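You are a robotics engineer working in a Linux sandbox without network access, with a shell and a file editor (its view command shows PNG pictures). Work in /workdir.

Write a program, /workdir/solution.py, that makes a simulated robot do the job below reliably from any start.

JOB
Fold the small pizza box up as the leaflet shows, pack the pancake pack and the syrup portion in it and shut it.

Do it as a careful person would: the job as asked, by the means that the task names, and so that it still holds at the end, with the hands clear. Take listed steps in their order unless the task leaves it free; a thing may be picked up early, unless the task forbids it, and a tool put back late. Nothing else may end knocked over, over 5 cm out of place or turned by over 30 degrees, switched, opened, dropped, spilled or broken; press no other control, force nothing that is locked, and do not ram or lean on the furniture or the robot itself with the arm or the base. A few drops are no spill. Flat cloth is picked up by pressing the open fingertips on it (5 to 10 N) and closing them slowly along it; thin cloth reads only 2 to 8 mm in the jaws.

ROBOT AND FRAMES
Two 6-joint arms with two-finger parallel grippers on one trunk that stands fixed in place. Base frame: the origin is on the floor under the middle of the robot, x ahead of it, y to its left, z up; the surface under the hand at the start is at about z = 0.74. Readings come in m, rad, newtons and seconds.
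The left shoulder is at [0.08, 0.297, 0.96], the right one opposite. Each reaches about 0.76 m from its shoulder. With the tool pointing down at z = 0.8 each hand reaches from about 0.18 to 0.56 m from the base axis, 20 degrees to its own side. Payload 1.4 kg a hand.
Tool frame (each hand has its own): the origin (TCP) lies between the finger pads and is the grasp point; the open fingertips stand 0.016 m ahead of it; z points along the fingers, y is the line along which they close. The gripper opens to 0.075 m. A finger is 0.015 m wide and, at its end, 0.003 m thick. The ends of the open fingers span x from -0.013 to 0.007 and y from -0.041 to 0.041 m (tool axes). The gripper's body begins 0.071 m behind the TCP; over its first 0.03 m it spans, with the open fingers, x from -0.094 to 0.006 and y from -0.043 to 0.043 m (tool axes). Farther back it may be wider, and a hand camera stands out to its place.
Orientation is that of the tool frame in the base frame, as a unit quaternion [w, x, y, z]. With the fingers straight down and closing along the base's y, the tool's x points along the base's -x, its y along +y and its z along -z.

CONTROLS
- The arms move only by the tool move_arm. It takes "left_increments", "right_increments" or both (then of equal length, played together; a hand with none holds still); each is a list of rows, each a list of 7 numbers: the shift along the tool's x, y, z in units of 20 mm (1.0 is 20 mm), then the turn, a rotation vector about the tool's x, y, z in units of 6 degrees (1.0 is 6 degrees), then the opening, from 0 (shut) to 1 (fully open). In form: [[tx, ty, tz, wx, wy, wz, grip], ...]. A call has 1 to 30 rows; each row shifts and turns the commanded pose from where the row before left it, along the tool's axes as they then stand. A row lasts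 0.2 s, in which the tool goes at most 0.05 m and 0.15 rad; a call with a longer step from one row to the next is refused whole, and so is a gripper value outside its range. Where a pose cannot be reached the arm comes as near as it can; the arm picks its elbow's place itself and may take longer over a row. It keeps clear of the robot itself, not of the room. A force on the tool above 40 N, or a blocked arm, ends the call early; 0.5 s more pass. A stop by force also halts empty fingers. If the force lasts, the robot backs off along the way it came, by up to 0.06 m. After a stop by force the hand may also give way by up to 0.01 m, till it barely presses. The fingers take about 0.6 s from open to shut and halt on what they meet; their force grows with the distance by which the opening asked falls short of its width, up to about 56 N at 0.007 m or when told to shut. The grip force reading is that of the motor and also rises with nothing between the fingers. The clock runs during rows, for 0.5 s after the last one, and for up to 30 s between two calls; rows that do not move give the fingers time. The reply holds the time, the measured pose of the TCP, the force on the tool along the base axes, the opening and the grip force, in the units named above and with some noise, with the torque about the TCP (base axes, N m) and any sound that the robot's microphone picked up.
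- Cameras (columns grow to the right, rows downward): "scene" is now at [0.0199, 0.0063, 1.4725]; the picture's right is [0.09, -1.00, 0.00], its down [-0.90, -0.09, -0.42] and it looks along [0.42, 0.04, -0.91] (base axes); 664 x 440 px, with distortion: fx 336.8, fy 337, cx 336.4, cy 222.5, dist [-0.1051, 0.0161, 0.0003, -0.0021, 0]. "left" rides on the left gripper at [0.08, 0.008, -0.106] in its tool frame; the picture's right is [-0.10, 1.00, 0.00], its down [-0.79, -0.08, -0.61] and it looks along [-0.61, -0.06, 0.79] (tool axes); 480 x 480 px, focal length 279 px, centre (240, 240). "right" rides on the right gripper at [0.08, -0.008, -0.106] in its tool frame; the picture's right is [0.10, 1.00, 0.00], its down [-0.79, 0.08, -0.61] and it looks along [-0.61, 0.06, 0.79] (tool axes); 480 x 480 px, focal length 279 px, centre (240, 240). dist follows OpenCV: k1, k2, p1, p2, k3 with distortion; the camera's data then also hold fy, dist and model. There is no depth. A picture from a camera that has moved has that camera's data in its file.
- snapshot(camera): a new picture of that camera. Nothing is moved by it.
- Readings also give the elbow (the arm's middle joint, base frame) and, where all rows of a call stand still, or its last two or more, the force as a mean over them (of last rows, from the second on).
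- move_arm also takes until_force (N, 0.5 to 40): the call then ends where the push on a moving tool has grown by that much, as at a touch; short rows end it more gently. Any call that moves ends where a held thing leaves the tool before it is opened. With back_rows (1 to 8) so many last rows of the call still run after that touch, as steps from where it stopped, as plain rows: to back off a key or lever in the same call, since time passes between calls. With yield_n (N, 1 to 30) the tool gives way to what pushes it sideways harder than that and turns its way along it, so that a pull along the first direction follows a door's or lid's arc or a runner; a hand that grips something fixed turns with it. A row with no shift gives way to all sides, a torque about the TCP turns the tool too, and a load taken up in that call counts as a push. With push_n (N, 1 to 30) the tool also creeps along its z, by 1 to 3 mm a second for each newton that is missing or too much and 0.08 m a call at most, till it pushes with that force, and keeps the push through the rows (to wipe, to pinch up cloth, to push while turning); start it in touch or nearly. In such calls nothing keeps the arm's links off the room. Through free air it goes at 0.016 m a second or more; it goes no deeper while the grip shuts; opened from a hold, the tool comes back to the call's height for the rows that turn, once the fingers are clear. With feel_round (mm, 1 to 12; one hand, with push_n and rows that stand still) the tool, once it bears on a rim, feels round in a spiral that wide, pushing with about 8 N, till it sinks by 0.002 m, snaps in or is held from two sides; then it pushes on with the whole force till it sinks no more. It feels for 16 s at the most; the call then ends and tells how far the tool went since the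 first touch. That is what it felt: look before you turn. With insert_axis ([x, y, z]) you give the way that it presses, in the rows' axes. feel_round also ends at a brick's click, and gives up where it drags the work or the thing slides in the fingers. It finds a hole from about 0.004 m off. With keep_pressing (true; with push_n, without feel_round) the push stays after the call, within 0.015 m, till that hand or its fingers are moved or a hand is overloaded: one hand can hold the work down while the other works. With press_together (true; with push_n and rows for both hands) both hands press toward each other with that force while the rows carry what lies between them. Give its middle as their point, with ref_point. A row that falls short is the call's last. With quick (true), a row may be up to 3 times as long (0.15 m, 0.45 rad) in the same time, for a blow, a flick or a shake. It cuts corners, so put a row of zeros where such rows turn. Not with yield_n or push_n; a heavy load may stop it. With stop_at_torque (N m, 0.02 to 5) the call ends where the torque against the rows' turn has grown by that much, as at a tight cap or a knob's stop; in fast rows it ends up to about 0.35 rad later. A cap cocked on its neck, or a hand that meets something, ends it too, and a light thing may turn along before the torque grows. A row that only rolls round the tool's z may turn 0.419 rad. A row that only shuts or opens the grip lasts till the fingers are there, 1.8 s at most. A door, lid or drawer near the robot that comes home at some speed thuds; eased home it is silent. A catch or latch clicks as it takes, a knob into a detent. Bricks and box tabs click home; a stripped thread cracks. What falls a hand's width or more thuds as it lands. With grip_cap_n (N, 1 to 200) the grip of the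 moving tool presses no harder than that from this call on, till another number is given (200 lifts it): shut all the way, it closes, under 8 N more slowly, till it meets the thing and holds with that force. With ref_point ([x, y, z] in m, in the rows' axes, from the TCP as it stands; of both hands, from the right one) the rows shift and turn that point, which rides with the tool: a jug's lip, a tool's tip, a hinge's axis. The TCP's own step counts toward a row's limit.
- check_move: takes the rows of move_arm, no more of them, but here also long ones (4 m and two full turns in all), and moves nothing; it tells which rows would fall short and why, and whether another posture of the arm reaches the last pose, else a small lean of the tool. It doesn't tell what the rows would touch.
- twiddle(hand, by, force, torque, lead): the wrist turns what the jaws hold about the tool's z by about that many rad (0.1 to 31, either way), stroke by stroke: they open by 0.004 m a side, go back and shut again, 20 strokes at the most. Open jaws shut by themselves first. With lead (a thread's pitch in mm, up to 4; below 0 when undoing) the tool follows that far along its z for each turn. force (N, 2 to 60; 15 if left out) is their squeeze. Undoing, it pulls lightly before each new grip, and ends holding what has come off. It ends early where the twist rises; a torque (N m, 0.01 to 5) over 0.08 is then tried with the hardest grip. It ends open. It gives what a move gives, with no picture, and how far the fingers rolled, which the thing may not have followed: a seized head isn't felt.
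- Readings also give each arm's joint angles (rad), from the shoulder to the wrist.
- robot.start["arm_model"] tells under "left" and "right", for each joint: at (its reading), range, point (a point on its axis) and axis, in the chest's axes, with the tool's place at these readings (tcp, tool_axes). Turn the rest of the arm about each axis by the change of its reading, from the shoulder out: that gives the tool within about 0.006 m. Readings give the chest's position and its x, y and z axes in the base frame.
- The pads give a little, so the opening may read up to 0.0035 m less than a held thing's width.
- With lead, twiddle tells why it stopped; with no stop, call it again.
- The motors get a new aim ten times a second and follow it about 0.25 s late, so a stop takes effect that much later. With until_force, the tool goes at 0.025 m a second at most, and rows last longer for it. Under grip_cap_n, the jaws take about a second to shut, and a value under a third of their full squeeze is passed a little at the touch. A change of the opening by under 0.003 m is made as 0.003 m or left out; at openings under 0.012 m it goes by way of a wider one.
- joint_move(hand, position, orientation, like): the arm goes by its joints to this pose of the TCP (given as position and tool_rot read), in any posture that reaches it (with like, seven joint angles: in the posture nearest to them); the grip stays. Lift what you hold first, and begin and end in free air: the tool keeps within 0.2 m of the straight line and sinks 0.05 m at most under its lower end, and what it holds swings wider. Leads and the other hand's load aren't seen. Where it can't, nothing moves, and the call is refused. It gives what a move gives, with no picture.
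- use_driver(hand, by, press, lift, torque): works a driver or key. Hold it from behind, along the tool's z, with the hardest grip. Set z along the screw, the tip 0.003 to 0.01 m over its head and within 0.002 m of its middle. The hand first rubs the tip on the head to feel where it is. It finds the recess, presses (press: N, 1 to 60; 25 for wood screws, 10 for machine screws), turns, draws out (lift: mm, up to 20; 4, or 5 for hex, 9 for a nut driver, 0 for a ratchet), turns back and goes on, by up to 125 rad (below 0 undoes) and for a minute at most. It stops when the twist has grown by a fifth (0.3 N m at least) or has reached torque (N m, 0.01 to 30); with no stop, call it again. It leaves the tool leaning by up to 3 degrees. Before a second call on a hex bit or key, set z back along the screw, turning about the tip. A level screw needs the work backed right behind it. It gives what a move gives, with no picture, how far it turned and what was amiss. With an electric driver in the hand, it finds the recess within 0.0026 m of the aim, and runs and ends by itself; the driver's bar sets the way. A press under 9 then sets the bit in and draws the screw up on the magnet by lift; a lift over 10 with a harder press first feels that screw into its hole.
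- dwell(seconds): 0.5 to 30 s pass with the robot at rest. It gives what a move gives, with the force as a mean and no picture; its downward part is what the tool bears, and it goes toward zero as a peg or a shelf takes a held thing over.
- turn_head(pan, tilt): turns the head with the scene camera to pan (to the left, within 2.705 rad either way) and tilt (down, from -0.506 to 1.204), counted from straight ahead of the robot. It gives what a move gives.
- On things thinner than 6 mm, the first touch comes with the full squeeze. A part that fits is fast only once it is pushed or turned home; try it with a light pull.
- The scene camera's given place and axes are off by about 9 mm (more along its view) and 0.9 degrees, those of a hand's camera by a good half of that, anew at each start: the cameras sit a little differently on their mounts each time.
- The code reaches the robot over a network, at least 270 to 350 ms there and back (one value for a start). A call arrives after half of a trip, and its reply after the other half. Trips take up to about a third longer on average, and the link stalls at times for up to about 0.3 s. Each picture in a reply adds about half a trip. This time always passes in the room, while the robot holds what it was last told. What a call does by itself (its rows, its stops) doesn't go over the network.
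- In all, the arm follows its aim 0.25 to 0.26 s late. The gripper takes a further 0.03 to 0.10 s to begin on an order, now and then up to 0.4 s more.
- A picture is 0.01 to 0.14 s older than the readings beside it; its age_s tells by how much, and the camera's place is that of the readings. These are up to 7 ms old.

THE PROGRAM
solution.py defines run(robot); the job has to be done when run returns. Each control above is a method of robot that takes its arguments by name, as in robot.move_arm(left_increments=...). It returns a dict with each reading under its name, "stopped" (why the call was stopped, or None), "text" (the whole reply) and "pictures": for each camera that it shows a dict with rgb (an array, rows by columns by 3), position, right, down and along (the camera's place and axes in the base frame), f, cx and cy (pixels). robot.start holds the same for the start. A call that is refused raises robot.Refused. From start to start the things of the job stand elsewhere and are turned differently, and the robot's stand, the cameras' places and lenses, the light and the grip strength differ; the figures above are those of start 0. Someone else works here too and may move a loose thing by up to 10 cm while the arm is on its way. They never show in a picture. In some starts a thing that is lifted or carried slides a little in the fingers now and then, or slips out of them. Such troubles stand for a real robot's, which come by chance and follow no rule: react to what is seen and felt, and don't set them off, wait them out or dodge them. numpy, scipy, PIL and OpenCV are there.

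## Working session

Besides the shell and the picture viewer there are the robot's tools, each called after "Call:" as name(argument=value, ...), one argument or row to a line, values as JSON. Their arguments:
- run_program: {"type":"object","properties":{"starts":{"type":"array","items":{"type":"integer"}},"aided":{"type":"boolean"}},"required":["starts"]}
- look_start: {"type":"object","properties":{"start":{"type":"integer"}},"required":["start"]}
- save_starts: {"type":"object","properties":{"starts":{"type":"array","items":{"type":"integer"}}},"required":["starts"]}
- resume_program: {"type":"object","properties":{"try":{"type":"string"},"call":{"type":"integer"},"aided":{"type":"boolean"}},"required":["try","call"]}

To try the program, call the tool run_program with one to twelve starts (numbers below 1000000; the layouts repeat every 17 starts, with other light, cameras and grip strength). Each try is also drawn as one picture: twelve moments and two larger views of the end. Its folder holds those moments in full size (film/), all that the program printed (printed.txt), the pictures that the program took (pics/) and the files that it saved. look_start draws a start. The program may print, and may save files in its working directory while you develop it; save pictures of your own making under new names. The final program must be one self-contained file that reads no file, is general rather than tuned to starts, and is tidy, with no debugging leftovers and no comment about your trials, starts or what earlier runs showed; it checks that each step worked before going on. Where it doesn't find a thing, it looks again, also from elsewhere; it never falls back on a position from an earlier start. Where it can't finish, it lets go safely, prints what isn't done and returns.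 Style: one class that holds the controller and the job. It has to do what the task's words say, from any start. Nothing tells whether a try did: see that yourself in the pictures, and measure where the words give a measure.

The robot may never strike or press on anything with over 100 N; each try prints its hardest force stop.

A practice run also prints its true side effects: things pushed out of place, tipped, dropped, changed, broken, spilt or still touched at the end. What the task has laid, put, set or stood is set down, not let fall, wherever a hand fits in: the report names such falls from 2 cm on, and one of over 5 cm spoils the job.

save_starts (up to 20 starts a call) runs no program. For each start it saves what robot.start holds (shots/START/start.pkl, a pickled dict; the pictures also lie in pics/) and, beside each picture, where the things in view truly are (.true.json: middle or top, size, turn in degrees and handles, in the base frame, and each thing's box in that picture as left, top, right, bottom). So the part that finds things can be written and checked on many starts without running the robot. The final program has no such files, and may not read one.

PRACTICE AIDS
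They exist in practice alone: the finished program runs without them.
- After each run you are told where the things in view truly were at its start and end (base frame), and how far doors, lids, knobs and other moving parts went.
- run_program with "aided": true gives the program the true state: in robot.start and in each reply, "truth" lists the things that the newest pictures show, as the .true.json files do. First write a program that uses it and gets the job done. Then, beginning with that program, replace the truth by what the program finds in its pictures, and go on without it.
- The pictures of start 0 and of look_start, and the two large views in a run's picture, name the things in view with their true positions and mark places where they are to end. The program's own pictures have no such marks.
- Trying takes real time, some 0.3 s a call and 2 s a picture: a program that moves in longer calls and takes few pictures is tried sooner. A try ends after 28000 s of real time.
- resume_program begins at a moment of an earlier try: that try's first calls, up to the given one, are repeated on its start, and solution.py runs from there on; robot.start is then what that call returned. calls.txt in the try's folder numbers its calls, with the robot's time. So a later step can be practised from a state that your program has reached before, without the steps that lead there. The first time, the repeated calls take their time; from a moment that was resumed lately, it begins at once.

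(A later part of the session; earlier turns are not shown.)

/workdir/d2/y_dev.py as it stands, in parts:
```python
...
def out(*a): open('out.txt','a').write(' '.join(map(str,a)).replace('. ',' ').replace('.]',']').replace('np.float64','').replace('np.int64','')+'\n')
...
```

Call:
run_program(
  starts=[0,1,2,4,6,7,8,9,10,11],
  aided=true,
)

```text
start 0: the program ran to its end; ended at 589 s after 214 calls; force stops 0; side effects: none; picture: runs/122_start0/film.png
truly, at the start (base frame, m): small pizza box middle [0.381, 0.148, 0.741], turned -154.0 degrees; pancake pack middle [0.305, 0.461, 0.751], turned -123.0 degrees; small pizza box inside top [0.382, 0.147, 0.743], turned -154.0 degrees; syrup portion middle [0.256, -0.355, 0.749], turned -49.0 degrees; small pizza box wall top middle [0.319, 0.275, 0.741], turned to -0.0 degrees (shut 90.0, open 0.0); small pizza box front wall middle [0.332, 0.249, 0.741], turned to -0.0 degrees (shut 90.0, open 0.0); small pizza box inner wall middle [0.307, 0.301, 0.741], turned to -0.0 degrees (shut 90.0, open 0.0); small pizza box right front ear middle [0.236, 0.203, 0.741], turned to -0.0 degrees (shut 90.0, open 0.0); small pizza box left front ear middle [0.428, 0.296, 0.741], turned to -0.0 degrees (shut 90.0, open 0.0); small pizza box right side middle [0.285, 0.102, 0.741], turned to -0.0 degrees (shut 90.0, open 0.0); small pizza box left side middle [0.478, 0.195, 0.741], turned to -0.0 degrees (shut 90.0, open 0.0); small pizza box lid flap middle [0.521, -0.141, 0.741], turned to 0.0 degrees (shut 90.0, open 0.0); small pizza box back wall middle [0.43, 0.047, 0.741], turned to -0.0 degrees (shut 90.0, open 0.0); small pizza box right back ear middle [0.334, 0.001, 0.741], turned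 to 0.0 degrees (shut 90.0, open 0.0); small pizza box right lid wing middle [0.391, -0.094, 0.741], turned to 0.0 degrees (shut 90.0, open 0.0); small pizza box left back ear middle [0.526, 0.094, 0.741], turned to 0.0 degrees (shut 90.0, open 0.0)
truly, at the end (base frame, m): small pizza box middle [0.376, -0.026, 0.741], turned -178.0 degrees; small pizza box inside top [0.376, -0.028, 0.743], turned -178.0 degrees; syrup portion middle [0.256, -0.355, 0.749], turned -49.0 degrees; small pizza box lid flap middle [0.385, -0.348, 0.742], turned to 0.0 degrees (shut 90.0, open 0.0); small pizza box right lid wing middle [0.285, -0.251, 0.742], turned to 0.1 degrees (shut 90.0, open 0.0); small pizza box lid middle [0.382, -0.245, 0.742], turned to -0.1 degrees (shut 90.0, open 0.0); small pizza box left lid wing middle [0.479, -0.246, 0.742], turned to 0.1 degrees (shut 90.0, open 0.0); small pizza box inner wall middle [0.372, 0.115, 0.802], turned to 23.9 degrees (shut 90.0, open 0.0); small pizza box back wall middle [0.379, -0.138, 0.742], turned to 0.1 degrees (shut 90.0, open 0.0); small pizza box wall top middle [0.373, 0.102, 0.777], turned to 1.4 degrees (shut 90.0, open 0.0); small pizza box left back ear middle [0.446, -0.118, 0.776], turned to 67.6 degrees (shut 90.0, open 0.0); small pizza box right front ear middle [0.306, 0.066, 0.776], turned to 67.8 degrees (shut 90.0, open 0.0); small pizza box front wall middle [0.373, 0.08, 0.758], turned to 40.1 degrees (shut 90.0, open 0.0); small pizza box left front ear middle [0.441, 0.07, 0.776], turned to 67.7 degrees (shut 90.0, open 0.0)
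truly, parts that move: small pizza box wall top turns from 90 (shut) to 0 (open) degrees: -0 at the start, -0.4 to 10.8 on the way, 1.4 at the end; small pizza box front wall turns from 90 (shut) to 0 (open) degrees: -0 at the start, -0.1 to 82.9 on the way, 40.1 at the end; small pizza box inner wall turns from 90 (shut) to 0 (open) degrees: -0 at the start, -0.1 to 47.4 on the way, 23.9 at the end; small pizza box right front ear turns from 90 (shut) to 0 (open) degrees: -0 at the start, -2.4 to 86.3 on the way, 67.8 at the end; small pizza box left front ear turns from 90 (shut) to 0 (open) degrees: -0 at the start, -3.1 to 112.9 on the way, 67.7 at the end; small pizza box right side turns from 90 (shut) to 0 (open) degrees: -0 at the start, -0 to 137 on the way, 65.8 at the end; small pizza box left side turns from 90 (shut) to 0 (open) degrees: -0 at the start, -0 to 137.5 on the way, 66 at the end; small pizza box lid flap turns from 90 (shut) to 0 (open) degrees: 0 at the start, 0 to 0 on the way, 0 at the end
locking the front wall: there is no room
locking the front wall: there is no room
locking the front wall: there is no room
locking the front wall: there is no room
locking the front wall: there is no room

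start 1: the program ran to its end; ended at 1204 s after 411 calls; force stops 1, the hardest at 40 N; side effects: none; picture: runs/122_start1/film.png
truly, at the start (base frame, m): small pizza box middle [0.297, -0.009, 0.741], turned -164.0 degrees; pancake pack middle [0.425, 0.231, 0.751], turned 146.0 degrees; small pizza box inside top [0.297, -0.011, 0.743], turned -164.0 degrees; syrup portion middle [0.314, -0.401, 0.749], turned -133.0 degrees; small pizza box front wall middle [0.265, 0.099, 0.741], turned to -0.0 degrees (shut 90.0, open 0.0); small pizza box left front ear middle [0.368, 0.129, 0.741], turned to -0.0 degrees (shut 90.0, open 0.0); small pizza box wall top middle [0.257, 0.126, 0.741], turned to -0.0 degrees (shut 90.0, open 0.0); small pizza box left side middle [0.4, 0.021, 0.741], turned to -0.0 degrees (shut 90.0, open 0.0); small pizza box inner wall middle [0.249, 0.154, 0.741], turned to 0.0 degrees (shut 90.0, open 0.0); small pizza box back wall middle [0.328, -0.117, 0.741], turned to -0.0 degrees (shut 90.0, open 0.0); small pizza box right back ear middle [0.225, -0.146, 0.741], turned to 0.0 degrees (shut 90.0, open 0.0); small pizza box lid middle [0.358, -0.22, 0.741], turned to 0.0 degrees (shut 90.0, open 0.0); small pizza box right lid wing middle [0.266, -0.25, 0.741], turned to 0.0 degrees (shut 90.0, open 0.0); small pizza box right side middle [0.194, -0.039, 0.741], turned to 0.0 degrees (shut 90.0, open 0.0); small pizza box left back ear middle [0.431, -0.087, 0.741], turned to 0.0 degrees (shut 90.0, open 0.0); small pizza box left lid wing middle [0.452, -0.196, 0.741], turned to 0.0 degrees (shut 90.0, open 0.0)
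truly, at the end (base frame, m): small pizza box middle [0.348, 0.059, 0.741], turned 168.0 degrees; pancake pack middle [0.425, 0.231, 0.751], turned 146.0 degrees; small pizza box inside top [0.347, 0.057, 0.743], turned 168.0 degrees; syrup portion middle [0.314, -0.401, 0.749], turned -133.0 degrees; small pizza box lid flap middle [0.286, -0.232, 0.828], turned to -53.3 degrees (shut 90.0, open 0.0); small pizza box right front ear middle [0.313, 0.151, 0.768], turned to 89.6 degrees (shut 90.0, open 0.0); small pizza box wall top middle [0.365, 0.14, 0.793], turned to 77.1 degrees (shut 90.0, open 0.0); small pizza box front wall middle [0.365, 0.144, 0.767], turned to 89.6 degrees (shut 90.0, open 0.0); small pizza box inner wall middle [0.364, 0.137, 0.769], turned to 101.8 degrees (shut 90.0, open 0.0); small pizza box right side middle [0.267, 0.076, 0.767], turned to 88.6 degrees (shut 90.0, open 0.0); small pizza box back wall middle [0.325, -0.048, 0.753], turned to 27.7 degrees (shut 90.0, open 0.0)
truly, parts that move: small pizza box front wall turns from 90 (shut) to 0 (open) degrees: -0 at the start, -0.1 to 90.5 on the way, 89.6 at the end; small pizza box left front ear turns from 90 (shut) to 0 (open) degrees: -0 at the start, -3.8 to 119.2 on the way, 89.6 at the end; small pizza box wall top turns from 90 (shut) to 0 (open) degrees: -0 at the start, -0.2 to 84.3 on the way, 77.1 at the end; small pizza box left side turns from 90 (shut) to 0 (open) degrees: -0 at the start, -0 to 138 on the way, 88.7 at the end; small pizza box inner wall turns from 90 (shut) to 0 (open) degrees: 0 at the start, 0 to 112.1 on the way, 101.8 at the end; small pizza box back wall turns from 90 (shut) to 0 (open) degrees: -0 at the start, -1 to 90.5 on the way, 27.7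 at the end; small pizza box right back ear turns from 90 (shut) to 0 (open) degrees: 0 at the start, -2.8 to 142 on the way, 84 at the end; small pizza box lid turns from 90 (shut) to 0 (open) degrees: 0 at the start, -1.3 to 8.6 on the way, -1.3 at the end
locking the front wall: a hand was stopped
folding the second wing: the box is not as expected
folding the second wing: the box is not as expected
folding the second wing: the box is not as expected
folding the second wing: the box is not as expected
folding the second wing: the box is not as expected

start 2: the program ran to its end; ended at 1450 s after 545 calls; force stops 0; side effects: none; picture: runs/122_start2/film.png
truly, at the start (base frame, m): small pizza box middle [0.497, 0.111, 0.741], turned -168.0 degrees; pancake pack middle [0.481, 0.466, 0.751], turned -114.0 degrees; small pizza box inside top [0.497, 0.109, 0.743], turned -168.0 degrees; syrup portion middle [0.405, -0.284, 0.749], turned -136.0 degrees; small pizza box right front ear middle [0.369, 0.199, 0.741], turned to -0.0 degrees (shut 90.0, open 0.0); small pizza box wall top middle [0.468, 0.249, 0.741], turned to -0.0 degrees (shut 90.0, open 0.0); small pizza box inner wall middle [0.462, 0.277, 0.741], turned to -0.0 degrees (shut 90.0, open 0.0); small pizza box front wall middle [0.474, 0.221, 0.741], turned to -0.0 degrees (shut 90.0, open 0.0); small pizza box right side middle [0.392, 0.089, 0.741], turned to -0.0 degrees (shut 90.0, open 0.0); small pizza box left front ear middle [0.579, 0.243, 0.741], turned to -0.0 degrees (shut 90.0, open 0.0); small pizza box right back ear middle [0.415, -0.02, 0.741], turned to 0.0 degrees (shut 90.0, open 0.0); small pizza box left side middle [0.602, 0.132, 0.741],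 turned to -0.0 degrees (shut 90.0, open 0.0); small pizza box back wall middle [0.519, 0.001, 0.741], turned to -0.0 degrees (shut 90.0, open 0.0); small pizza box lid flap middle [0.562, -0.204, 0.741], turned to 0.0 degrees (shut 90.0, open 0.0); small pizza box right lid wing middle [0.447, -0.127, 0.741], turned to 0.0 degrees (shut 90.0, open 0.0); small pizza box left back ear middle [0.624, 0.023, 0.741], turned to 0.0 degrees (shut 90.0, open 0.0)
truly, at the end (base frame, m): small pizza box middle [0.385, 0.231, 0.741], turned 163.0 degrees; small pizza box inside top [0.384, 0.229, 0.743], turned 163.0 degrees; small pizza box wall top middle [0.409, 0.311, 0.793], turned to 89.3 degrees (shut 90.0, open 0.0); small pizza box right lid wing middle [0.309, 0.251, 0.773], turned to 87.8 degrees (shut 90.0, open 0.0); small pizza box right side middle [0.306, 0.255, 0.767], turned to 89.2 degrees (shut 90.0, open 0.0); small pizza box lid flap middle [0.407, 0.304, 0.771], turned to 87.4 degrees (shut 90.0, open 0.0); small pizza box front wall middle [0.41, 0.314, 0.767], turned to 89.5 degrees (shut 90.0, open 0.0); small pizza box lid middle [0.383, 0.225, 0.792], turned to 91.2 degrees (shut 90.0, open 0.0); small pizza box left side middle [0.463, 0.207, 0.767], turned to 89.2 degrees (shut 90.0, open 0.0)
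truly, parts that move: small pizza box right front ear turns from 90 (shut) to 0 (open) degrees: -0 at the start, -3 to 95.9 on the way, 89.6 at the end; small pizza box wall top turns from 90 (shut) to 0 (open) degrees: -0 at the start, -0.2 to 91.1 on the way, 89.3 at the end; small pizza box inner wall turns from 90 (shut) to 0 (open) degrees: -0 at the start, -0 to 110.3 on the way, 91.2 at the end; small pizza box front wall turns from 90 (shut) to 0 (open) degrees: -0 at the start, -0.8 to 90.5 on the way, 89.5 at the end; small pizza box right side turns from 90 (shut) to 0 (open) degrees: -0 at the start, -0 to 137.5 on the way, 89.2 at the end; small pizza box left front ear turns from 90 (shut) to 0 (open) degrees: -0 at the start, -4.4 to 113.2 on the way, 89.6 at the end; small pizza box right back ear turns from 90 (shut) to 0 (open) degrees: 0 at the start, -3.1 to 142.3 on the way, 89.2 at the end; small pizza box left side turns from 90 (shut) to 0 (open) degrees: -0 at the start, -0 to 138.2 on the way, 89.2 at the end
shutting the lid: the way is blocked
shutting the lid: the lid has caught

start 4: the program ran to its end; ended at 1101 s after 448 calls; force stops 0; side effects: none; picture: runs/122_start4/film.png
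truly, at the start (base frame, m): small pizza box middle [0.417, 0.071, 0.741], turned 166.0 degrees; pancake pack middle [0.368, 0.398, 0.751], turned -38.0 degrees; small pizza box inside top [0.416, 0.069, 0.743], turned 166.0 degrees; syrup portion middle [0.554, -0.381, 0.749], turned 137.0 degrees; small pizza box right front ear middle [0.341, 0.206, 0.741], turned to -0.0 degrees (shut 90.0, open 0.0); small pizza box front wall middle [0.444, 0.18, 0.741], turned to -0.0 degrees (shut 90.0, open 0.0); small pizza box wall top middle [0.451, 0.208, 0.741], turned to -0.0 degrees (shut 90.0, open 0.0); small pizza box right side middle [0.313, 0.097, 0.741], turned to -0.0 degrees (shut 90.0, open 0.0); small pizza box inner wall middle [0.458, 0.235, 0.741], turned to -0.0 degrees (shut 90.0, open 0.0); small pizza box left front ear middle [0.548, 0.154, 0.741], turned to -0.0 degrees (shut 90.0, open 0.0); small pizza box right back ear middle [0.286, -0.011, 0.741], turned to 0.0 degrees (shut 90.0, open 0.0); small pizza box lid flap middle [0.338, -0.241, 0.741], turned to 0.0 degrees (shut 90.0, open 0.0); small pizza box left side middle [0.521, 0.045, 0.741], turned to -0.0 degrees (shut 90.0, open 0.0); small pizza box back wall middle [0.389, -0.038, 0.741], turned to -0.0 degrees (shut 90.0, open 0.0); small pizza box left back ear middle [0.493, -0.064, 0.741], turned to 0.0 degrees (shut 90.0, open 0.0); small pizza box lid middle [0.363, -0.142, 0.741], turned to 0.0 degrees (shut 90.0, open 0.0)
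truly, at the end (base frame, m): small pizza box inside top [0.405, 0.071, 0.743], turned 157.0 degrees; small pizza box wall top middle [0.438, 0.149, 0.793], turned to 85.8 degrees (shut 90.0, open 0.0); small pizza box front wall middle [0.439, 0.152, 0.767], turned to 89.5 degrees (shut 90.0, open 0.0); small pizza box lid flap middle [0.435, 0.143, 0.772], turned to 87.9 degrees (shut 90.0, open 0.0); small pizza box inner wall middle [0.437, 0.146, 0.768], turned to 94.6 degrees (shut 90.0, open 0.0); small pizza box right side middle [0.33, 0.104, 0.767], turned to 89.2 degrees (shut 90.0, open 0.0); small pizza box right lid wing middle [0.333, 0.101, 0.773], turned to 87.8 degrees (shut 90.0, open 0.0); small pizza box lid middle [0.403, 0.067, 0.793], turned to 90.8 degrees (shut 90.0, open 0.0)
truly, parts that move: small pizza box right front ear turns from 90 (shut) to 0 (open) degrees: -0 at the start, -3.1 to 114.5 on the way, 89.6 at the end; small pizza box front wall turns from 90 (shut) to 0 (open) degrees: -0 at the start, -0.1 to 90.5 on the way, 89.5 at the end; small pizza box wall top turns from 90 (shut) to 0 (open) degrees: -0 at the start, -0.4 to 89 on the way, 85.8 at the end; small pizza box right side turns from 90 (shut) to 0 (open) degrees: -0 at the start, -0 to 137.6 on the way, 89.2 at the end; small pizza box inner wall turns from 90 (shut) to 0 (open) degrees: -0 at the start, -0 to 111.6 on the way, 94.6 at the end; small pizza box left front ear turns from 90 (shut) to 0 (open) degrees: -0 at the start, -3.4 to 113.1 on the way, 89.7 at the end; small pizza box right back ear turns from 90 (shut) to 0 (open) degrees: 0 at the start, -3.1 to 144.2 on the way, 90 at the end; small pizza box lid flap turns from 90 (shut) to 0 (open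) degrees: 0 at the start, -24.5 to 113 on the way, 87.9 at the end
shutting the lid: there is no room

start 6: the program ran to its end; ended at 1389 s after 554 calls; force stops 0; side effects: none; picture: runs/122_start6/film.png
truly, at the start (base frame, m): small pizza box middle [0.505, 0.11, 0.741], turned 149.0 degrees; pancake pack middle [0.412, 0.475, 0.751], turned -28.0 degrees; small pizza box inside top [0.504, 0.108, 0.743], turned 149.0 degrees; syrup portion middle [0.363, -0.302, 0.749], turned 160.0 degrees; small pizza box right lid wing middle [0.307, -0.031, 0.741], turned to 0.0 degrees (shut 90.0, open 0.0); small pizza box lid middle [0.392, -0.078, 0.741], turned to 0.0 degrees (shut 90.0, open 0.0); small pizza box lid flap middle [0.339, -0.166, 0.741], turned to 0.0 degrees (shut 90.0, open 0.0); small pizza box left lid wing middle [0.473, -0.131, 0.741], turned to 0.0 degrees (shut 90.0, open 0.0); small pizza box right side middle [0.413, 0.165, 0.741], turned to -0.0 degrees (shut 90.0, open 0.0); small pizza box back wall middle [0.447, 0.014, 0.741], turned to -0.0 degrees (shut 90.0, open 0.0); small pizza box right back ear middle [0.356, 0.069, 0.741], turned to 0.0 degrees (shut 90.0, open 0.0); small pizza box right front ear middle [0.471, 0.261, 0.741], turned to -0.0 degrees (shut 90.0, open 0.0); small pizza box left back ear middle [0.539, -0.041, 0.741], turned to 0.0 degrees (shut 90.0, open 0.0); small pizza box front wall middle [0.563, 0.206, 0.741], turned to -0.0 degrees (shut 90.0, open 0.0); small pizza box wall top middle [0.577, 0.231, 0.741], turned to -0.0 degrees (shut 90.0, open 0.0); small pizza box inner wall middle [0.592, 0.255, 0.741], turned to -0.0 degrees (shut 90.0, open 0.0)
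truly, at the end (base frame, m): small pizza box right front ear middle [0.483, 0.208, 0.767], turned to 89.6 degrees (shut 90.0, open 0.0); small pizza box right side middle [0.419, 0.147, 0.767], turned to 89.2 degrees (shut 90.0, open 0.0); small pizza box right lid wing middle [0.422, 0.144, 0.773], turned to 87.8 degrees (shut 90.0, open 0.0); small pizza box wall top middle [0.53, 0.185, 0.793], turned to 85.0 degrees (shut 90.0, open 0.0); small pizza box lid flap middle [0.527, 0.179, 0.772], turned to 89.2 degrees (shut 90.0, open 0.0); small pizza box front wall middle [0.531, 0.187, 0.767], turned to 89.5 degrees (shut 90.0, open 0.0); small pizza box lid middle [0.49, 0.106, 0.793], turned to 89.7 degrees (shut 90.0, open 0.0)
truly, parts that move: small pizza box right lid wing turns from 90 (shut) to 0 (open) degrees: 0 at the start, -0.4 to 121.3 on the way, 87.8 at the end; small pizza box lid turns from 90 (shut) to 0 (open) degrees: 0 at the start, -2 to 89.7 on the way, 89.7 at the end; small pizza box lid flap turns from 90 (shut) to 0 (open) degrees: 0 at the start, -6.3 to 110.8 on the way, 89.2 at the end; small pizza box left lid wing turns from 90 (shut) to 0 (open) degrees: 0 at the start, 0 to 119.5 on the way, 87.8 at the end; small pizza box right side turns from 90 (shut) to 0 (open) degrees: -0 at the start, -0 to 137.3 on the way, 89.2 at the end; small pizza box back wall turns from 90 (shut) to 0 (open) degrees: -0 at the start, -1.1 to 90.5 on the way, 90.2 at the end; small pizza box right back ear turns from 90 (shut) to 0 (open) degrees: 0 at the start, -2.9 to 145.6 on the way, 89.5 at the end; small pizza box right front ear turns from 90 (shut) to 0 (open) degrees: -0 at the start, -2.8 to 114.1 on the way, 89.6 at the end
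folding the back ears in: the way is blocked
shutting the lid: the way is blocked
shutting the lid: a wing is outside

start 7: the program ran to its end; ended at 1906 s after 717 calls; force stops 1, the hardest at 40 N; side effects: none; picture: runs/122_start7/film.png
truly, at the start (base frame, m): small pizza box middle [0.417, 0.09, 0.741], turned -170.0 degrees; pancake pack middle [0.457, 0.484, 0.751], turned -104.0 degrees; small pizza box inside top [0.417, 0.089, 0.743], turned -170.0 degrees; syrup portion middle [0.323, -0.257, 0.749], turned 85.0 degrees; small pizza box right back ear middle [0.331, -0.038, 0.741], turned to 0.0 degrees (shut 90.0, open 0.0); small pizza box right side middle [0.311, 0.072, 0.741], turned to -0.0 degrees (shut 90.0, open 0.0); small pizza box right lid wing middle [0.36, -0.146, 0.741], turned to 0.0 degrees (shut 90.0, open 0.0); small pizza box right front ear middle [0.292, 0.183, 0.741], turned to -0.0 degrees (shut 90.0, open 0.0); small pizza box inner wall middle [0.388, 0.257, 0.741], turned to -0.0 degrees (shut 90.0, open 0.0); small pizza box wall top middle [0.393, 0.229, 0.741], turned to -0.0 degrees (shut 90.0, open 0.0); small pizza box back wall middle [0.436, -0.02, 0.741], turned to -0.0 degrees (shut 90.0, open 0.0); small pizza box front wall middle [0.398, 0.201, 0.741], turned to -0.0 degrees (shut 90.0, open 0.0); small pizza box lid middle [0.454, -0.126, 0.741], turned to 0.0 degrees (shut 90.0, open 0.0); small pizza box left front ear middle [0.503, 0.219, 0.741], turned to -0.0 degrees (shut 90.0, open 0.0); small pizza box left back ear middle [0.541, -0.002, 0.741], turned to 0.0 degrees (shut 90.0, open 0.0); small pizza box lid flap middle [0.472, -0.227, 0.741], turned to 0.0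 degrees (shut 90.0, open 0.0)
truly, at the end (base frame, m): small pizza box middle [0.382, 0.226, 0.741], turned 166.0 degrees; small pizza box inside top [0.382, 0.225, 0.743], turned 166.0 degrees; small pizza box wall top middle [0.403, 0.307, 0.793], turned to 84.9 degrees (shut 90.0, open 0.0); small pizza box lid flap middle [0.401, 0.301, 0.772], turned to 88.4 degrees (shut 90.0, open 0.0); small pizza box front wall middle [0.403, 0.31, 0.767], turned to 89.5 degrees (shut 90.0, open 0.0); small pizza box inner wall middle [0.402, 0.304, 0.768], turned to 95.5 degrees (shut 90.0, open 0.0); small pizza box right lid wing middle [0.306, 0.244, 0.773], turned to 87.8 degrees (shut 90.0, open 0.0); small pizza box right side middle [0.303, 0.246, 0.767], turned to 89.2 degrees (shut 90.0, open 0.0); small pizza box lid middle [0.381, 0.221, 0.793], turned to 90.4 degrees (shut 90.0, open 0.0); small pizza box left side middle [0.461, 0.206, 0.767], turned to 89.2 degrees (shut 90.0, open 0.0)
truly, parts that move: small pizza box right back ear turns from 90 (shut) to 0 (open) degrees: 0 at the start, -2.7 to 141 on the way, 90 at the end; small pizza box right side turns from 90 (shut) to 0 (open) degrees: -0 at the start, -0 to 137.2 on the way, 89.2 at the end; small pizza box right lid wing turns from 90 (shut) to 0 (open) degrees: 0 at the start, 0 to 121.1 on the way, 87.8 at the end; small pizza box right front ear turns from 90 (shut) to 0 (open) degrees: -0 at the start, -2.7 to 113.8 on the way, 89.6 at the end; small pizza box inner wall turns from 90 (shut) to 0 (open) degrees: -0 at the start, -0.2 to 111.5 on the way, 95.5 at the end; small pizza box wall top turns from 90 (shut) to 0 (open) degrees: -0 at the start, -0.2 to 89.3 on the way, 84.9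 at the end; small pizza box back wall turns from 90 (shut) to 0 (open) degrees: -0 at the start, -1.5 to 90.5 on the way, 89.5 at the end; small pizza box front wall turns from 90 (shut) to 0 (open) degrees: -0 at the start, -1.1 to 90.5 on the way, 89.5 at the end
folding the first side up: a hand was stopped
locking the front wall: an edge won't rise
locking the front wall: an edge won't rise
locking the front wall: the box is stuck
shutting the lid: the way is blocked
shutting the lid: the lid has caught
shutting the lid: the flap is outside

start 8: the program ran to its end; ended at 1265 s after 529 calls; force stops 3, the hardest at 40 N; side effects: none; picture: runs/122_start8/film.png
truly, at the start (base frame, m): small pizza box middle [0.444, 0.025, 0.741], turned 173.0 degrees; pancake pack middle [0.466, 0.273, 0.751], turned 180.0 degrees; small pizza box inside top [0.444, 0.024, 0.743], turned 173.0 degrees; syrup portion middle [0.527, -0.366, 0.749], turned -149.0 degrees; small pizza box lid flap middle [0.404, -0.294, 0.741], turned to 0.0 degrees (shut 90.0, open 0.0); small pizza box right lid wing middle [0.32, -0.183, 0.741], turned to 0.0 degrees (shut 90.0, open 0.0); small pizza box lid middle [0.417, -0.192, 0.741], turned to 0.0 degrees (shut 90.0, open 0.0); small pizza box right front ear middle [0.352, 0.15, 0.741], turned to -0.0 degrees (shut 90.0, open 0.0); small pizza box inner wall middle [0.466, 0.194, 0.741], turned to -0.0 degrees (shut 90.0, open 0.0); small pizza box left lid wing middle [0.512, -0.208, 0.741], turned to 0.0 degrees (shut 90.0, open 0.0); small pizza box wall top middle [0.462, 0.165, 0.741], turned to -0.0 degrees (shut 90.0, open 0.0)
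truly, at the end (base frame, m): syrup portion middle [0.351, 0.295, 0.752], turned -166.0 degrees; small pizza box right front ear middle [0.349, 0.326, 0.768], turned to 89.6 degrees (shut 90.0, open 0.0); small pizza box wall top middle [0.4, 0.314, 0.793], turned to 82.7 degrees (shut 90.0, open 0.0); small pizza box lid flap middle [0.398, 0.306, 0.783], turned to 89.5 degrees (shut 90.0, open 0.0); small pizza box right lid wing middle [0.304, 0.248, 0.779], turned to 87.7 degrees (shut 90.0, open 0.0); small pizza box front wall middle [0.401, 0.317, 0.767], turned to 89.5 degrees (shut 90.0, open 0.0); small pizza box inner wall middle [0.399, 0.31, 0.768], turned to 97.0 degrees (shut 90.0, open 0.0); small pizza box right side middle [0.3, 0.252, 0.767], turned to 88.9 degrees (shut 90.0, open 0.0); small pizza box lid middle [0.378, 0.225, 0.798], turned to 88.8 degrees (shut 90.0, open 0.0); small pizza box left side middle [0.46, 0.213, 0.767], turned to 88.9 degrees (shut 90.0, open 0.0)
truly, parts that move: small pizza box lid flap turns from 90 (shut) to 0 (open) degrees: 0 at the start, -10.6 to 118.2 on the way, 89.5 at the end; small pizza box right lid wing turns from 90 (shut) to 0 (open) degrees: 0 at the start, 0 to 139.7 on the way, 87.7 at the end; small pizza box lid turns from 90 (shut) to 0 (open) degrees: 0 at the start, -1.5 to 89.1 on the way, 88.8 at the end; small pizza box right front ear turns from 90 (shut) to 0 (open) degrees: -0 at the start, -3.6 to 113.7 on the way, 89.6 at the end; small pizza box inner wall turns from 90 (shut) to 0 (open) degrees: -0 at the start, -0.1 to 105.2 on the way, 97 at the end; small pizza box left lid wing turns from 90 (shut) to 0 (open) degrees: 0 at the start, -0.1 to 115.6 on the way, 87.7 at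 the end; small pizza box wall top turns from 90 (shut) to 0 (open) degrees: -0 at the start, -0.2 to 88 on the way, 82.7 at the end; small pizza box front wall turns from 90 (shut) to 0 (open) degrees: -0 at the start, -0.2 to 90.5 on the way, 89.5 at the end
locking the front wall: there is no room
locking the front wall: there is no room
locking the front wall: there is no room
locking the front wall: there is no room
raising the back wall: a hand was stopped
raising the back wall: a hand was stopped
raising the back wall: a hand was stopped
shutting the lid: there is no room
shutting the lid: the lid has caught
shutting the lid: the lid has caught

start 9: the program ran to its end; ended at 1270 s after 508 calls; force stops 0; side effects: none; picture: runs/122_start9/film.png
truly, at the start (base frame, m): small pizza box middle [0.468, 0.086, 0.741], turned 145.0 degrees; pancake pack middle [0.577, 0.355, 0.751], turned 29.0 degrees; small pizza box inside top [0.467, 0.085, 0.743], turned 145.0 degrees; syrup portion middle [0.444, -0.308, 0.749], turned 153.0 degrees; small pizza box lid middle [0.343, -0.093, 0.741], turned to -0.0 degrees (shut 90.0, open 0.0); small pizza box right lid wing middle [0.261, -0.041, 0.741], turned to 0.0 degrees (shut 90.0, open 0.0); small pizza box lid flap middle [0.284, -0.177, 0.741], turned to 0.0 degrees (shut 90.0, open 0.0); small pizza box left lid wing middle [0.42, -0.152, 0.741], turned to 0.0 degrees (shut 90.0, open 0.0); small pizza box back wall middle [0.404, -0.006, 0.741], turned to -0.0 degrees (shut 90.0, open 0.0); small pizza box right back ear middle [0.317, 0.056, 0.741], turned to 0.0 degrees (shut 90.0, open 0.0); small pizza box left back ear middle [0.492, -0.067, 0.741], turned to 0.0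 degrees (shut 90.0, open 0.0); small pizza box right side middle [0.381, 0.148, 0.741], turned to -0.0 degrees (shut 90.0, open 0.0); small pizza box left side middle [0.556, 0.025, 0.741], turned to -0.0 degrees (shut 90.0, open 0.0); small pizza box right front ear middle [0.445, 0.24, 0.741], turned to -0.0 degrees (shut 90.0, open 0.0); small pizza box front wall middle [0.533, 0.178, 0.741], turned to -0.0 degrees (shut 90.0, open 0.0); small pizza box left front ear middle [0.621, 0.117, 0.741], turned to -0.0 degrees (shut 90.0, open 0.0)
truly, at the end (base frame, m): small pizza box middle [0.388, 0.311, 0.741], turned -179.0 degrees; pancake pack middle [0.413, 0.316, 0.754], turned -90.0 degrees; small pizza box inside top [0.388, 0.309, 0.743], turned -179.0 degrees; syrup portion middle [0.35, 0.363, 0.752], turned -114.0 degrees; small pizza box wall top middle [0.387, 0.395, 0.794], turned to 69.7 degrees (shut 90.0, open 0.0); small pizza box right side middle [0.306, 0.31, 0.767], turned to 88.5 degrees (shut 90.0, open 0.0); small pizza box inner wall middle [0.387, 0.391, 0.77], turned to 108.5 degrees (shut 90.0, open 0.0); small pizza box front wall middle [0.387, 0.398, 0.767], turned to 89.8 degrees (shut 90.0, open 0.0); small pizza box right back ear middle [0.335, 0.225, 0.768], turned to 84.9 degrees (shut 90.0, open 0.0); small pizza box left side middle [0.47, 0.312, 0.767], turned to 88.5 degrees (shut 90.0, open 0.0); small pizza box back wall middle [0.389, 0.206, 0.759], turned to 42.4 degrees (shut 90.0, open 0.0); small pizza box left back ear middle [0.443, 0.227, 0.768], turned to 87.5 degrees (shut 90.0, open 0.0)
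truly, parts that move: small pizza box lid turns from 90 (shut) to 0 (open) degrees: -0 at the start, -3.5 to 63.4 on the way, 26.6 at the end; small pizza box right lid wing turns from 90 (shut) to 0 (open) degrees: 0 at the start, -0.5 to 126.6 on the way, 68 at the end; small pizza box lid flap turns from 90 (shut) to 0 (open) degrees: 0 at the start, -5.5 to 64.8 on the way, 51.4 at the end; small pizza box left lid wing turns from 90 (shut) to 0 (open) degrees: 0 at the start, 0 to 115.8 on the way, 69.2 at the end; small pizza box back wall turns from 90 (shut) to 0 (open) degrees: -0 at the start, -1 to 90.5 on the way, 42.4 at the end; small pizza box right back ear turns from 90 (shut) to 0 (open) degrees: 0 at the start, -2.8 to 141.4 on the way, 84.9 at the end; small pizza box left back ear turns from 90 (shut) to 0 (open) degrees: 0 at the start, -3.5 to 147.5 on the way, 87.5 at the end; small pizza box right side turns from 90 (shut) to 0 (open) degrees: -0 at the start, -0 to 137.4 on the way, 88.5 at the end
shutting the lid: the way is blocked
shutting the lid: the lid has caught
shutting the lid: there is no room
shutting the lid: there is no room
shutting the lid: there is no room

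start 10: the program ran to its end; ended at 1262 s after 502 calls; force stops 0; side effects: none; picture: runs/122_start10/film.png
truly, at the start (base frame, m): small pizza box middle [0.443, 0.169, 0.741], turned 154.0 degrees; pancake pack middle [0.477, 0.473, 0.751], turned 40.0 degrees; small pizza box inside top [0.442, 0.168, 0.743], turned 154.0 degrees; syrup portion middle [0.381, -0.21, 0.749], turned 176.0 degrees; small pizza box right lid wing middle [0.259, 0.01, 0.741], turned to 0.0 degrees (shut 90.0, open 0.0); small pizza box lid middle [0.348, -0.028, 0.741], turned to 0.0 degrees (shut 90.0, open 0.0); small pizza box lid flap middle [0.304, -0.121, 0.741], turned to 0.0 degrees (shut 90.0, open 0.0); small pizza box right back ear middle [0.298, 0.115, 0.741], turned to 0.0 degrees (shut 90.0, open 0.0); small pizza box back wall middle [0.394, 0.068, 0.741], turned to -0.0 degrees (shut 90.0, open 0.0); small pizza box left lid wing middle [0.434, -0.073, 0.741], turned to 0.0 degrees (shut 90.0, open 0.0); small pizza box left back ear middle [0.491, 0.022, 0.741], turned to 0.0 degrees (shut 90.0, open 0.0); small pizza box right side middle [0.346, 0.216, 0.741], turned to -0.0 degrees (shut 90.0, open 0.0); small pizza box left side middle [0.539, 0.123, 0.741], turned to -0.0 degrees (shut 90.0, open 0.0); small pizza box right front ear middle [0.395, 0.317, 0.741], turned to -0.0 degrees (shut 90.0, open 0.0); small pizza box front wall middle [0.491, 0.271, 0.741], turned to -0.0 degrees (shut 90.0, open 0.0); small pizza box inner wall middle [0.516, 0.322, 0.741], turned to -0.0 degrees (shut 90.0, open 0.0)
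truly, at the end (base frame, m): small pizza box middle [0.338, 0.338, 0.741], turned -142.0 degrees; pancake pack middle [0.357, 0.342, 0.754], turned -47.0 degrees; small pizza box inside top [0.339, 0.336, 0.743], turned -142.0 degrees; syrup portion middle [0.312, 0.293, 0.752], turned -124.0 degrees; small pizza box wall top middle [0.287, 0.403, 0.793], turned to 81.5 degrees (shut 90.0, open 0.0); small pizza box inner wall middle [0.289, 0.4, 0.768], turned to 97.6 degrees (shut 90.0, open 0.0); small pizza box front wall middle [0.285, 0.406, 0.767], turned to 89.5 degrees (shut 90.0, open 0.0); small pizza box left side middle [0.403, 0.388, 0.767], turned to 88.8 degrees (shut 90.0, open 0.0); small pizza box right side middle [0.274, 0.287, 0.767], turned to 88.9 degrees (shut 90.0, open 0.0); small pizza box left back ear middle [0.433, 0.304, 0.768], turned to 85.4 degrees (shut 90.0, open 0.0); small pizza box right back ear middle [0.349, 0.237, 0.768], turned to 85.4 degrees (shut 90.0, open 0.0); small pizza box left lid wing middle [0.498, 0.276, 0.86], turned to 58.5 degrees (shut 90.0, open 0.0); small pizza box lid middle [0.438, 0.211, 0.849], turned to 19.6 degrees (shut 90.0, open 0.0); small pizza box back wall middle [0.403, 0.255, 0.759], turned to 43.4 degrees (shut 90.0, open 0.0)
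truly, parts that move: small pizza box right lid wing turns from 90 (shut) to 0 (open) degrees: 0 at the start, 0 to 135.7 on the way, 73.7 at the end; small pizza box lid turns from 90 (shut) to 0 (open) degrees: 0 at the start, -2.6 to 42.6 on the way, 19.6 at the end; small pizza box lid flap turns from 90 (shut) to 0 (open) degrees: 0 at the start, -7.9 to 99.3 on the way, 62.5 at the end; small pizza box right back ear turns from 90 (shut) to 0 (open) degrees: 0 at the start, -2.3 to 143.9 on the way, 85.4 at the end; small pizza box back wall turns from 90 (shut) to 0 (open) degrees: -0 at the start, -0.6 to 90.5 on the way, 43.4 at the end; small pizza box left lid wing turns from 90 (shut) to 0 (open) degrees: 0 at the start, 0 to 99.9 on the way, 58.5 at the end; small pizza box left back ear turns from 90 (shut) to 0 (open) degrees: 0 at the start, -3.5 to 143.9 on the way, 85.4 at the end; small pizza box right side turns from 90 (shut) to 0 (open) degrees: -0 at the start, -0 to 136.8 on the way, 88.9 at the end
shutting the lid: there is no room
shutting the lid: the lid has caught
shutting the lid: there is no room
shutting the lid: there is no room
shutting the lid: there is no room

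start 11: the program ran to its end; ended at 1155 s after 457 calls; force stops 0; side effects: none; picture: runs/122_start11/film.png
truly, at the start (base frame, m): small pizza box middle [0.362, -0.01, 0.741], turned 14.0 degrees; pancake pack middle [0.491, 0.346, 0.751], turned 150.0 degrees; small pizza box inside top [0.361, -0.008, 0.743], turned 14.0 degrees; syrup portion middle [0.427, -0.378, 0.749], turned 17.0 degrees; small pizza box inner wall middle [0.404, -0.174, 0.741], turned to -0.0 degrees (shut 90.0, open 0.0); small pizza box lid middle [0.307, 0.202, 0.741], turned to 0.0 degrees (shut 90.0, open 0.0); small pizza box wall top middle [0.397, -0.147, 0.741], turned to -0.0 degrees (shut 90.0, open 0.0); small pizza box right lid wing middle [0.4, 0.23, 0.741], turned to 0.0 degrees (shut 90.0, open 0.0); small pizza box left front ear middle [0.286, -0.145, 0.741], turned to -0.0 degrees (shut 90.0, open 0.0); small pizza box front wall middle [0.39, -0.119, 0.741], turned to -0.0 degrees (shut 90.0, open 0.0); small pizza box back wall middle [0.334, 0.099, 0.741], turned to -0.0 degrees (shut 90.0, open 0.0); small pizza box right back ear middle [0.438, 0.125, 0.741], turned to 0.0 degrees (shut 90.0, open 0.0); small pizza box left lid wing middle [0.213, 0.182, 0.741], turned to 0.0 degrees (shut 90.0, open 0.0); small pizza box lid flap middle [0.282, 0.302, 0.741], turned to 0.0 degrees (shut 90.0, open 0.0); small pizza box left back ear middle [0.23, 0.072, 0.741], turned to 0.0 degrees (shut 90.0, open 0.0); small pizza box right front ear middle [0.493, -0.092, 0.741], turned to -0.0 degrees (shut 90.0, open 0.0)
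truly, at the end (base frame, m): small pizza box middle [0.381, -0.17, 0.741], turned 6.0 degrees; small pizza box wall top middle [0.389, -0.253, 0.793], turned to 88.0 degrees (shut 90.0, open 0.0); small pizza box front wall middle [0.389, -0.257, 0.767], turned to 89.5 degrees (shut 90.0, open 0.0); small pizza box lid flap middle [0.388, -0.246, 0.772], turned to 86.1 degrees (shut 90.0, open 0.0); small pizza box inner wall middle [0.389, -0.25, 0.768], turned to 92.5 degrees (shut 90.0, open 0.0); small pizza box left side middle [0.299, -0.178, 0.767], turned to 89.2 degrees (shut 90.0, open 0.0); small pizza box left lid wing middle [0.303, -0.174, 0.773], turned to 87.8 degrees (shut 90.0, open 0.0); small pizza box lid middle [0.38, -0.163, 0.793], turned to 92.3 degrees (shut 90.0, open 0.0); small pizza box right side middle [0.462, -0.162, 0.767], turned to 89.2 degrees (shut 90.0, open 0.0); small pizza box back wall middle [0.372, -0.083, 0.767], turned to 87.6 degrees (shut 90.0, open 0.0)
truly, parts that move: small pizza box inner wall turns from 90 (shut) to 0 (open) degrees: -0 at the start, -0.3 to 110.9 on the way, 92.5 at the end; small pizza box lid turns from 90 (shut) to 0 (open) degrees: 0 at the start, -1.7 to 92.3 on the way, 92.3 at the end; small pizza box wall top turns from 90 (shut) to 0 (open) degrees: -0 at the start, -0.2 to 89.9 on the way, 88 at the end; small pizza box right lid wing turns from 90 (shut) to 0 (open) degrees: 0 at the start, 0 to 116 on the way, 87.8 at the end; small pizza box left front ear turns from 90 (shut) to 0 (open) degrees: -0 at the start, -3.2 to 113.9 on the way, 89.6 at the end; small pizza box front wall turns from 90 (shut) to 0 (open) degrees: -0 at the start, -1 to 90.5 on the way, 89.5 at the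 end; small pizza box back wall turns from 90 (shut) to 0 (open) degrees: -0 at the start, -0.9 to 90.5 on the way, 87.6 at the end; small pizza box right back ear turns from 90 (shut) to 0 (open) degrees: 0 at the start, -3.7 to 143.6 on the way, 90 at the end
folding the second side up: the card is not in the jaws
```

```bash
cd /workdir; cat > tmp/s.sh <<'EOF'
#!/bin/bash
# summary of a run
for d in runs/$1_start*; do echo "$d: $(grep -E "==|MISHAP|UNFIN|Error|Refused|END" $d/out.txt | sed -E 's/ *# == .* ([0-9]+)$/@\1/; s/ *# MISHAP (.*)/[\1]/; s/END robot//' | tr '\n' ' ' | cut -c1-600)"; done
EOF
chmod +x tmp/s.sh; tmp/s.sh 122
```

```text
runs/122_start0: @2 @44 @66 @91 @136 @174 [there is no room] [there is no room] [there is no room] [there is no room] [there is no room] UNFINISHED locking the front wall failed again and again  570 s, real 715 s, cpu 125 s, calls 213 
runs/122_start1: @2 @45 @61 @94 @131 @169 [a hand was stopped] @266 @266 @315 @330 [the box is not as expected] [the box is not as expected] [the box is not as expected] [the box is not as expected] [the box is not as expected] UNFINISHED folding the second wing failed again and again  1193 s, real 1514 s, cpu 364 s, calls 410 
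runs/122_start10: @2 @44 @73 @107 @145 @203 @264 @264 @320 @335 @350 @360 @398 @426 [there is no room] [the lid has caught] [there is no room] [there is no room] [there is no room] UNFINISHED shutting the lid failed again and again  1256 s, real 1429 s, cpu 269 s, calls 501 
runs/122_start11: @2 @43 @73 [the card is not in the jaws] @116 @151 @207 @269 @269 @323 @338 @353 @363 @380 @395  1150 s, real 1274 s, cpu 201 s, calls 456 
runs/122_start2: @2 @42 @87 @114 @151 @208 @266 @266 @322 @337 @352 @362 @403 @432 [the way is blocked] [the lid has caught] UNFINISHED shutting the lid failed again and again  1444 s, real 1571 s, cpu 291 s, calls 544 
runs/122_start4: @1 @43 @70 @97 @135 @174 @243 @243 @297 @312 @327 @338 @371 @394 [there is no room]  1096 s, real 1238 s, cpu 206 s, calls 447 
runs/122_start6: @2 @42 @71 @98 @136 [the way is blocked] @213 @289 @289 @348 @364 @375 @384 @424 @457 [the way is blocked] [a wing is outside]  1383 s, real 1524 s, cpu 271 s, calls 553 
runs/122_start7: @2 @44 [a hand was stopped] @86 @117 @155 @217 [an edge won't rise] [an edge won't rise] [the box is stuck] @428 @428 @484 @499 @514 @524 @561 @592 [the way is blocked] [the lid has caught] [the flap is outside]  1900 s, real 1885 s, cpu 328 s, calls 716 
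runs/122_start8: @2 @44 @72 @96 @131 @170 [there is no room] [there is no room] [there is no room] [there is no room] @250 @250 [a hand was stopped] [a hand was stopped] [a hand was stopped] @341 @356 @371 @382 @399 @414 [there is no room] [the lid has caught] [the lid has caught]  1260 s, real 1443 s, cpu 242 s, calls 528 
runs/122_start9: @2 @44 @64 @86 @132 @191 @280 @280 @336 @352 @363 @372 @404 @432 [the way is blocked] [the lid has caught] [there is no room] [there is no room] [there is no room] UNFINISHED shutting the lid failed again and again  1264 s, real 1441 s, cpu 257 s, calls 505 
```

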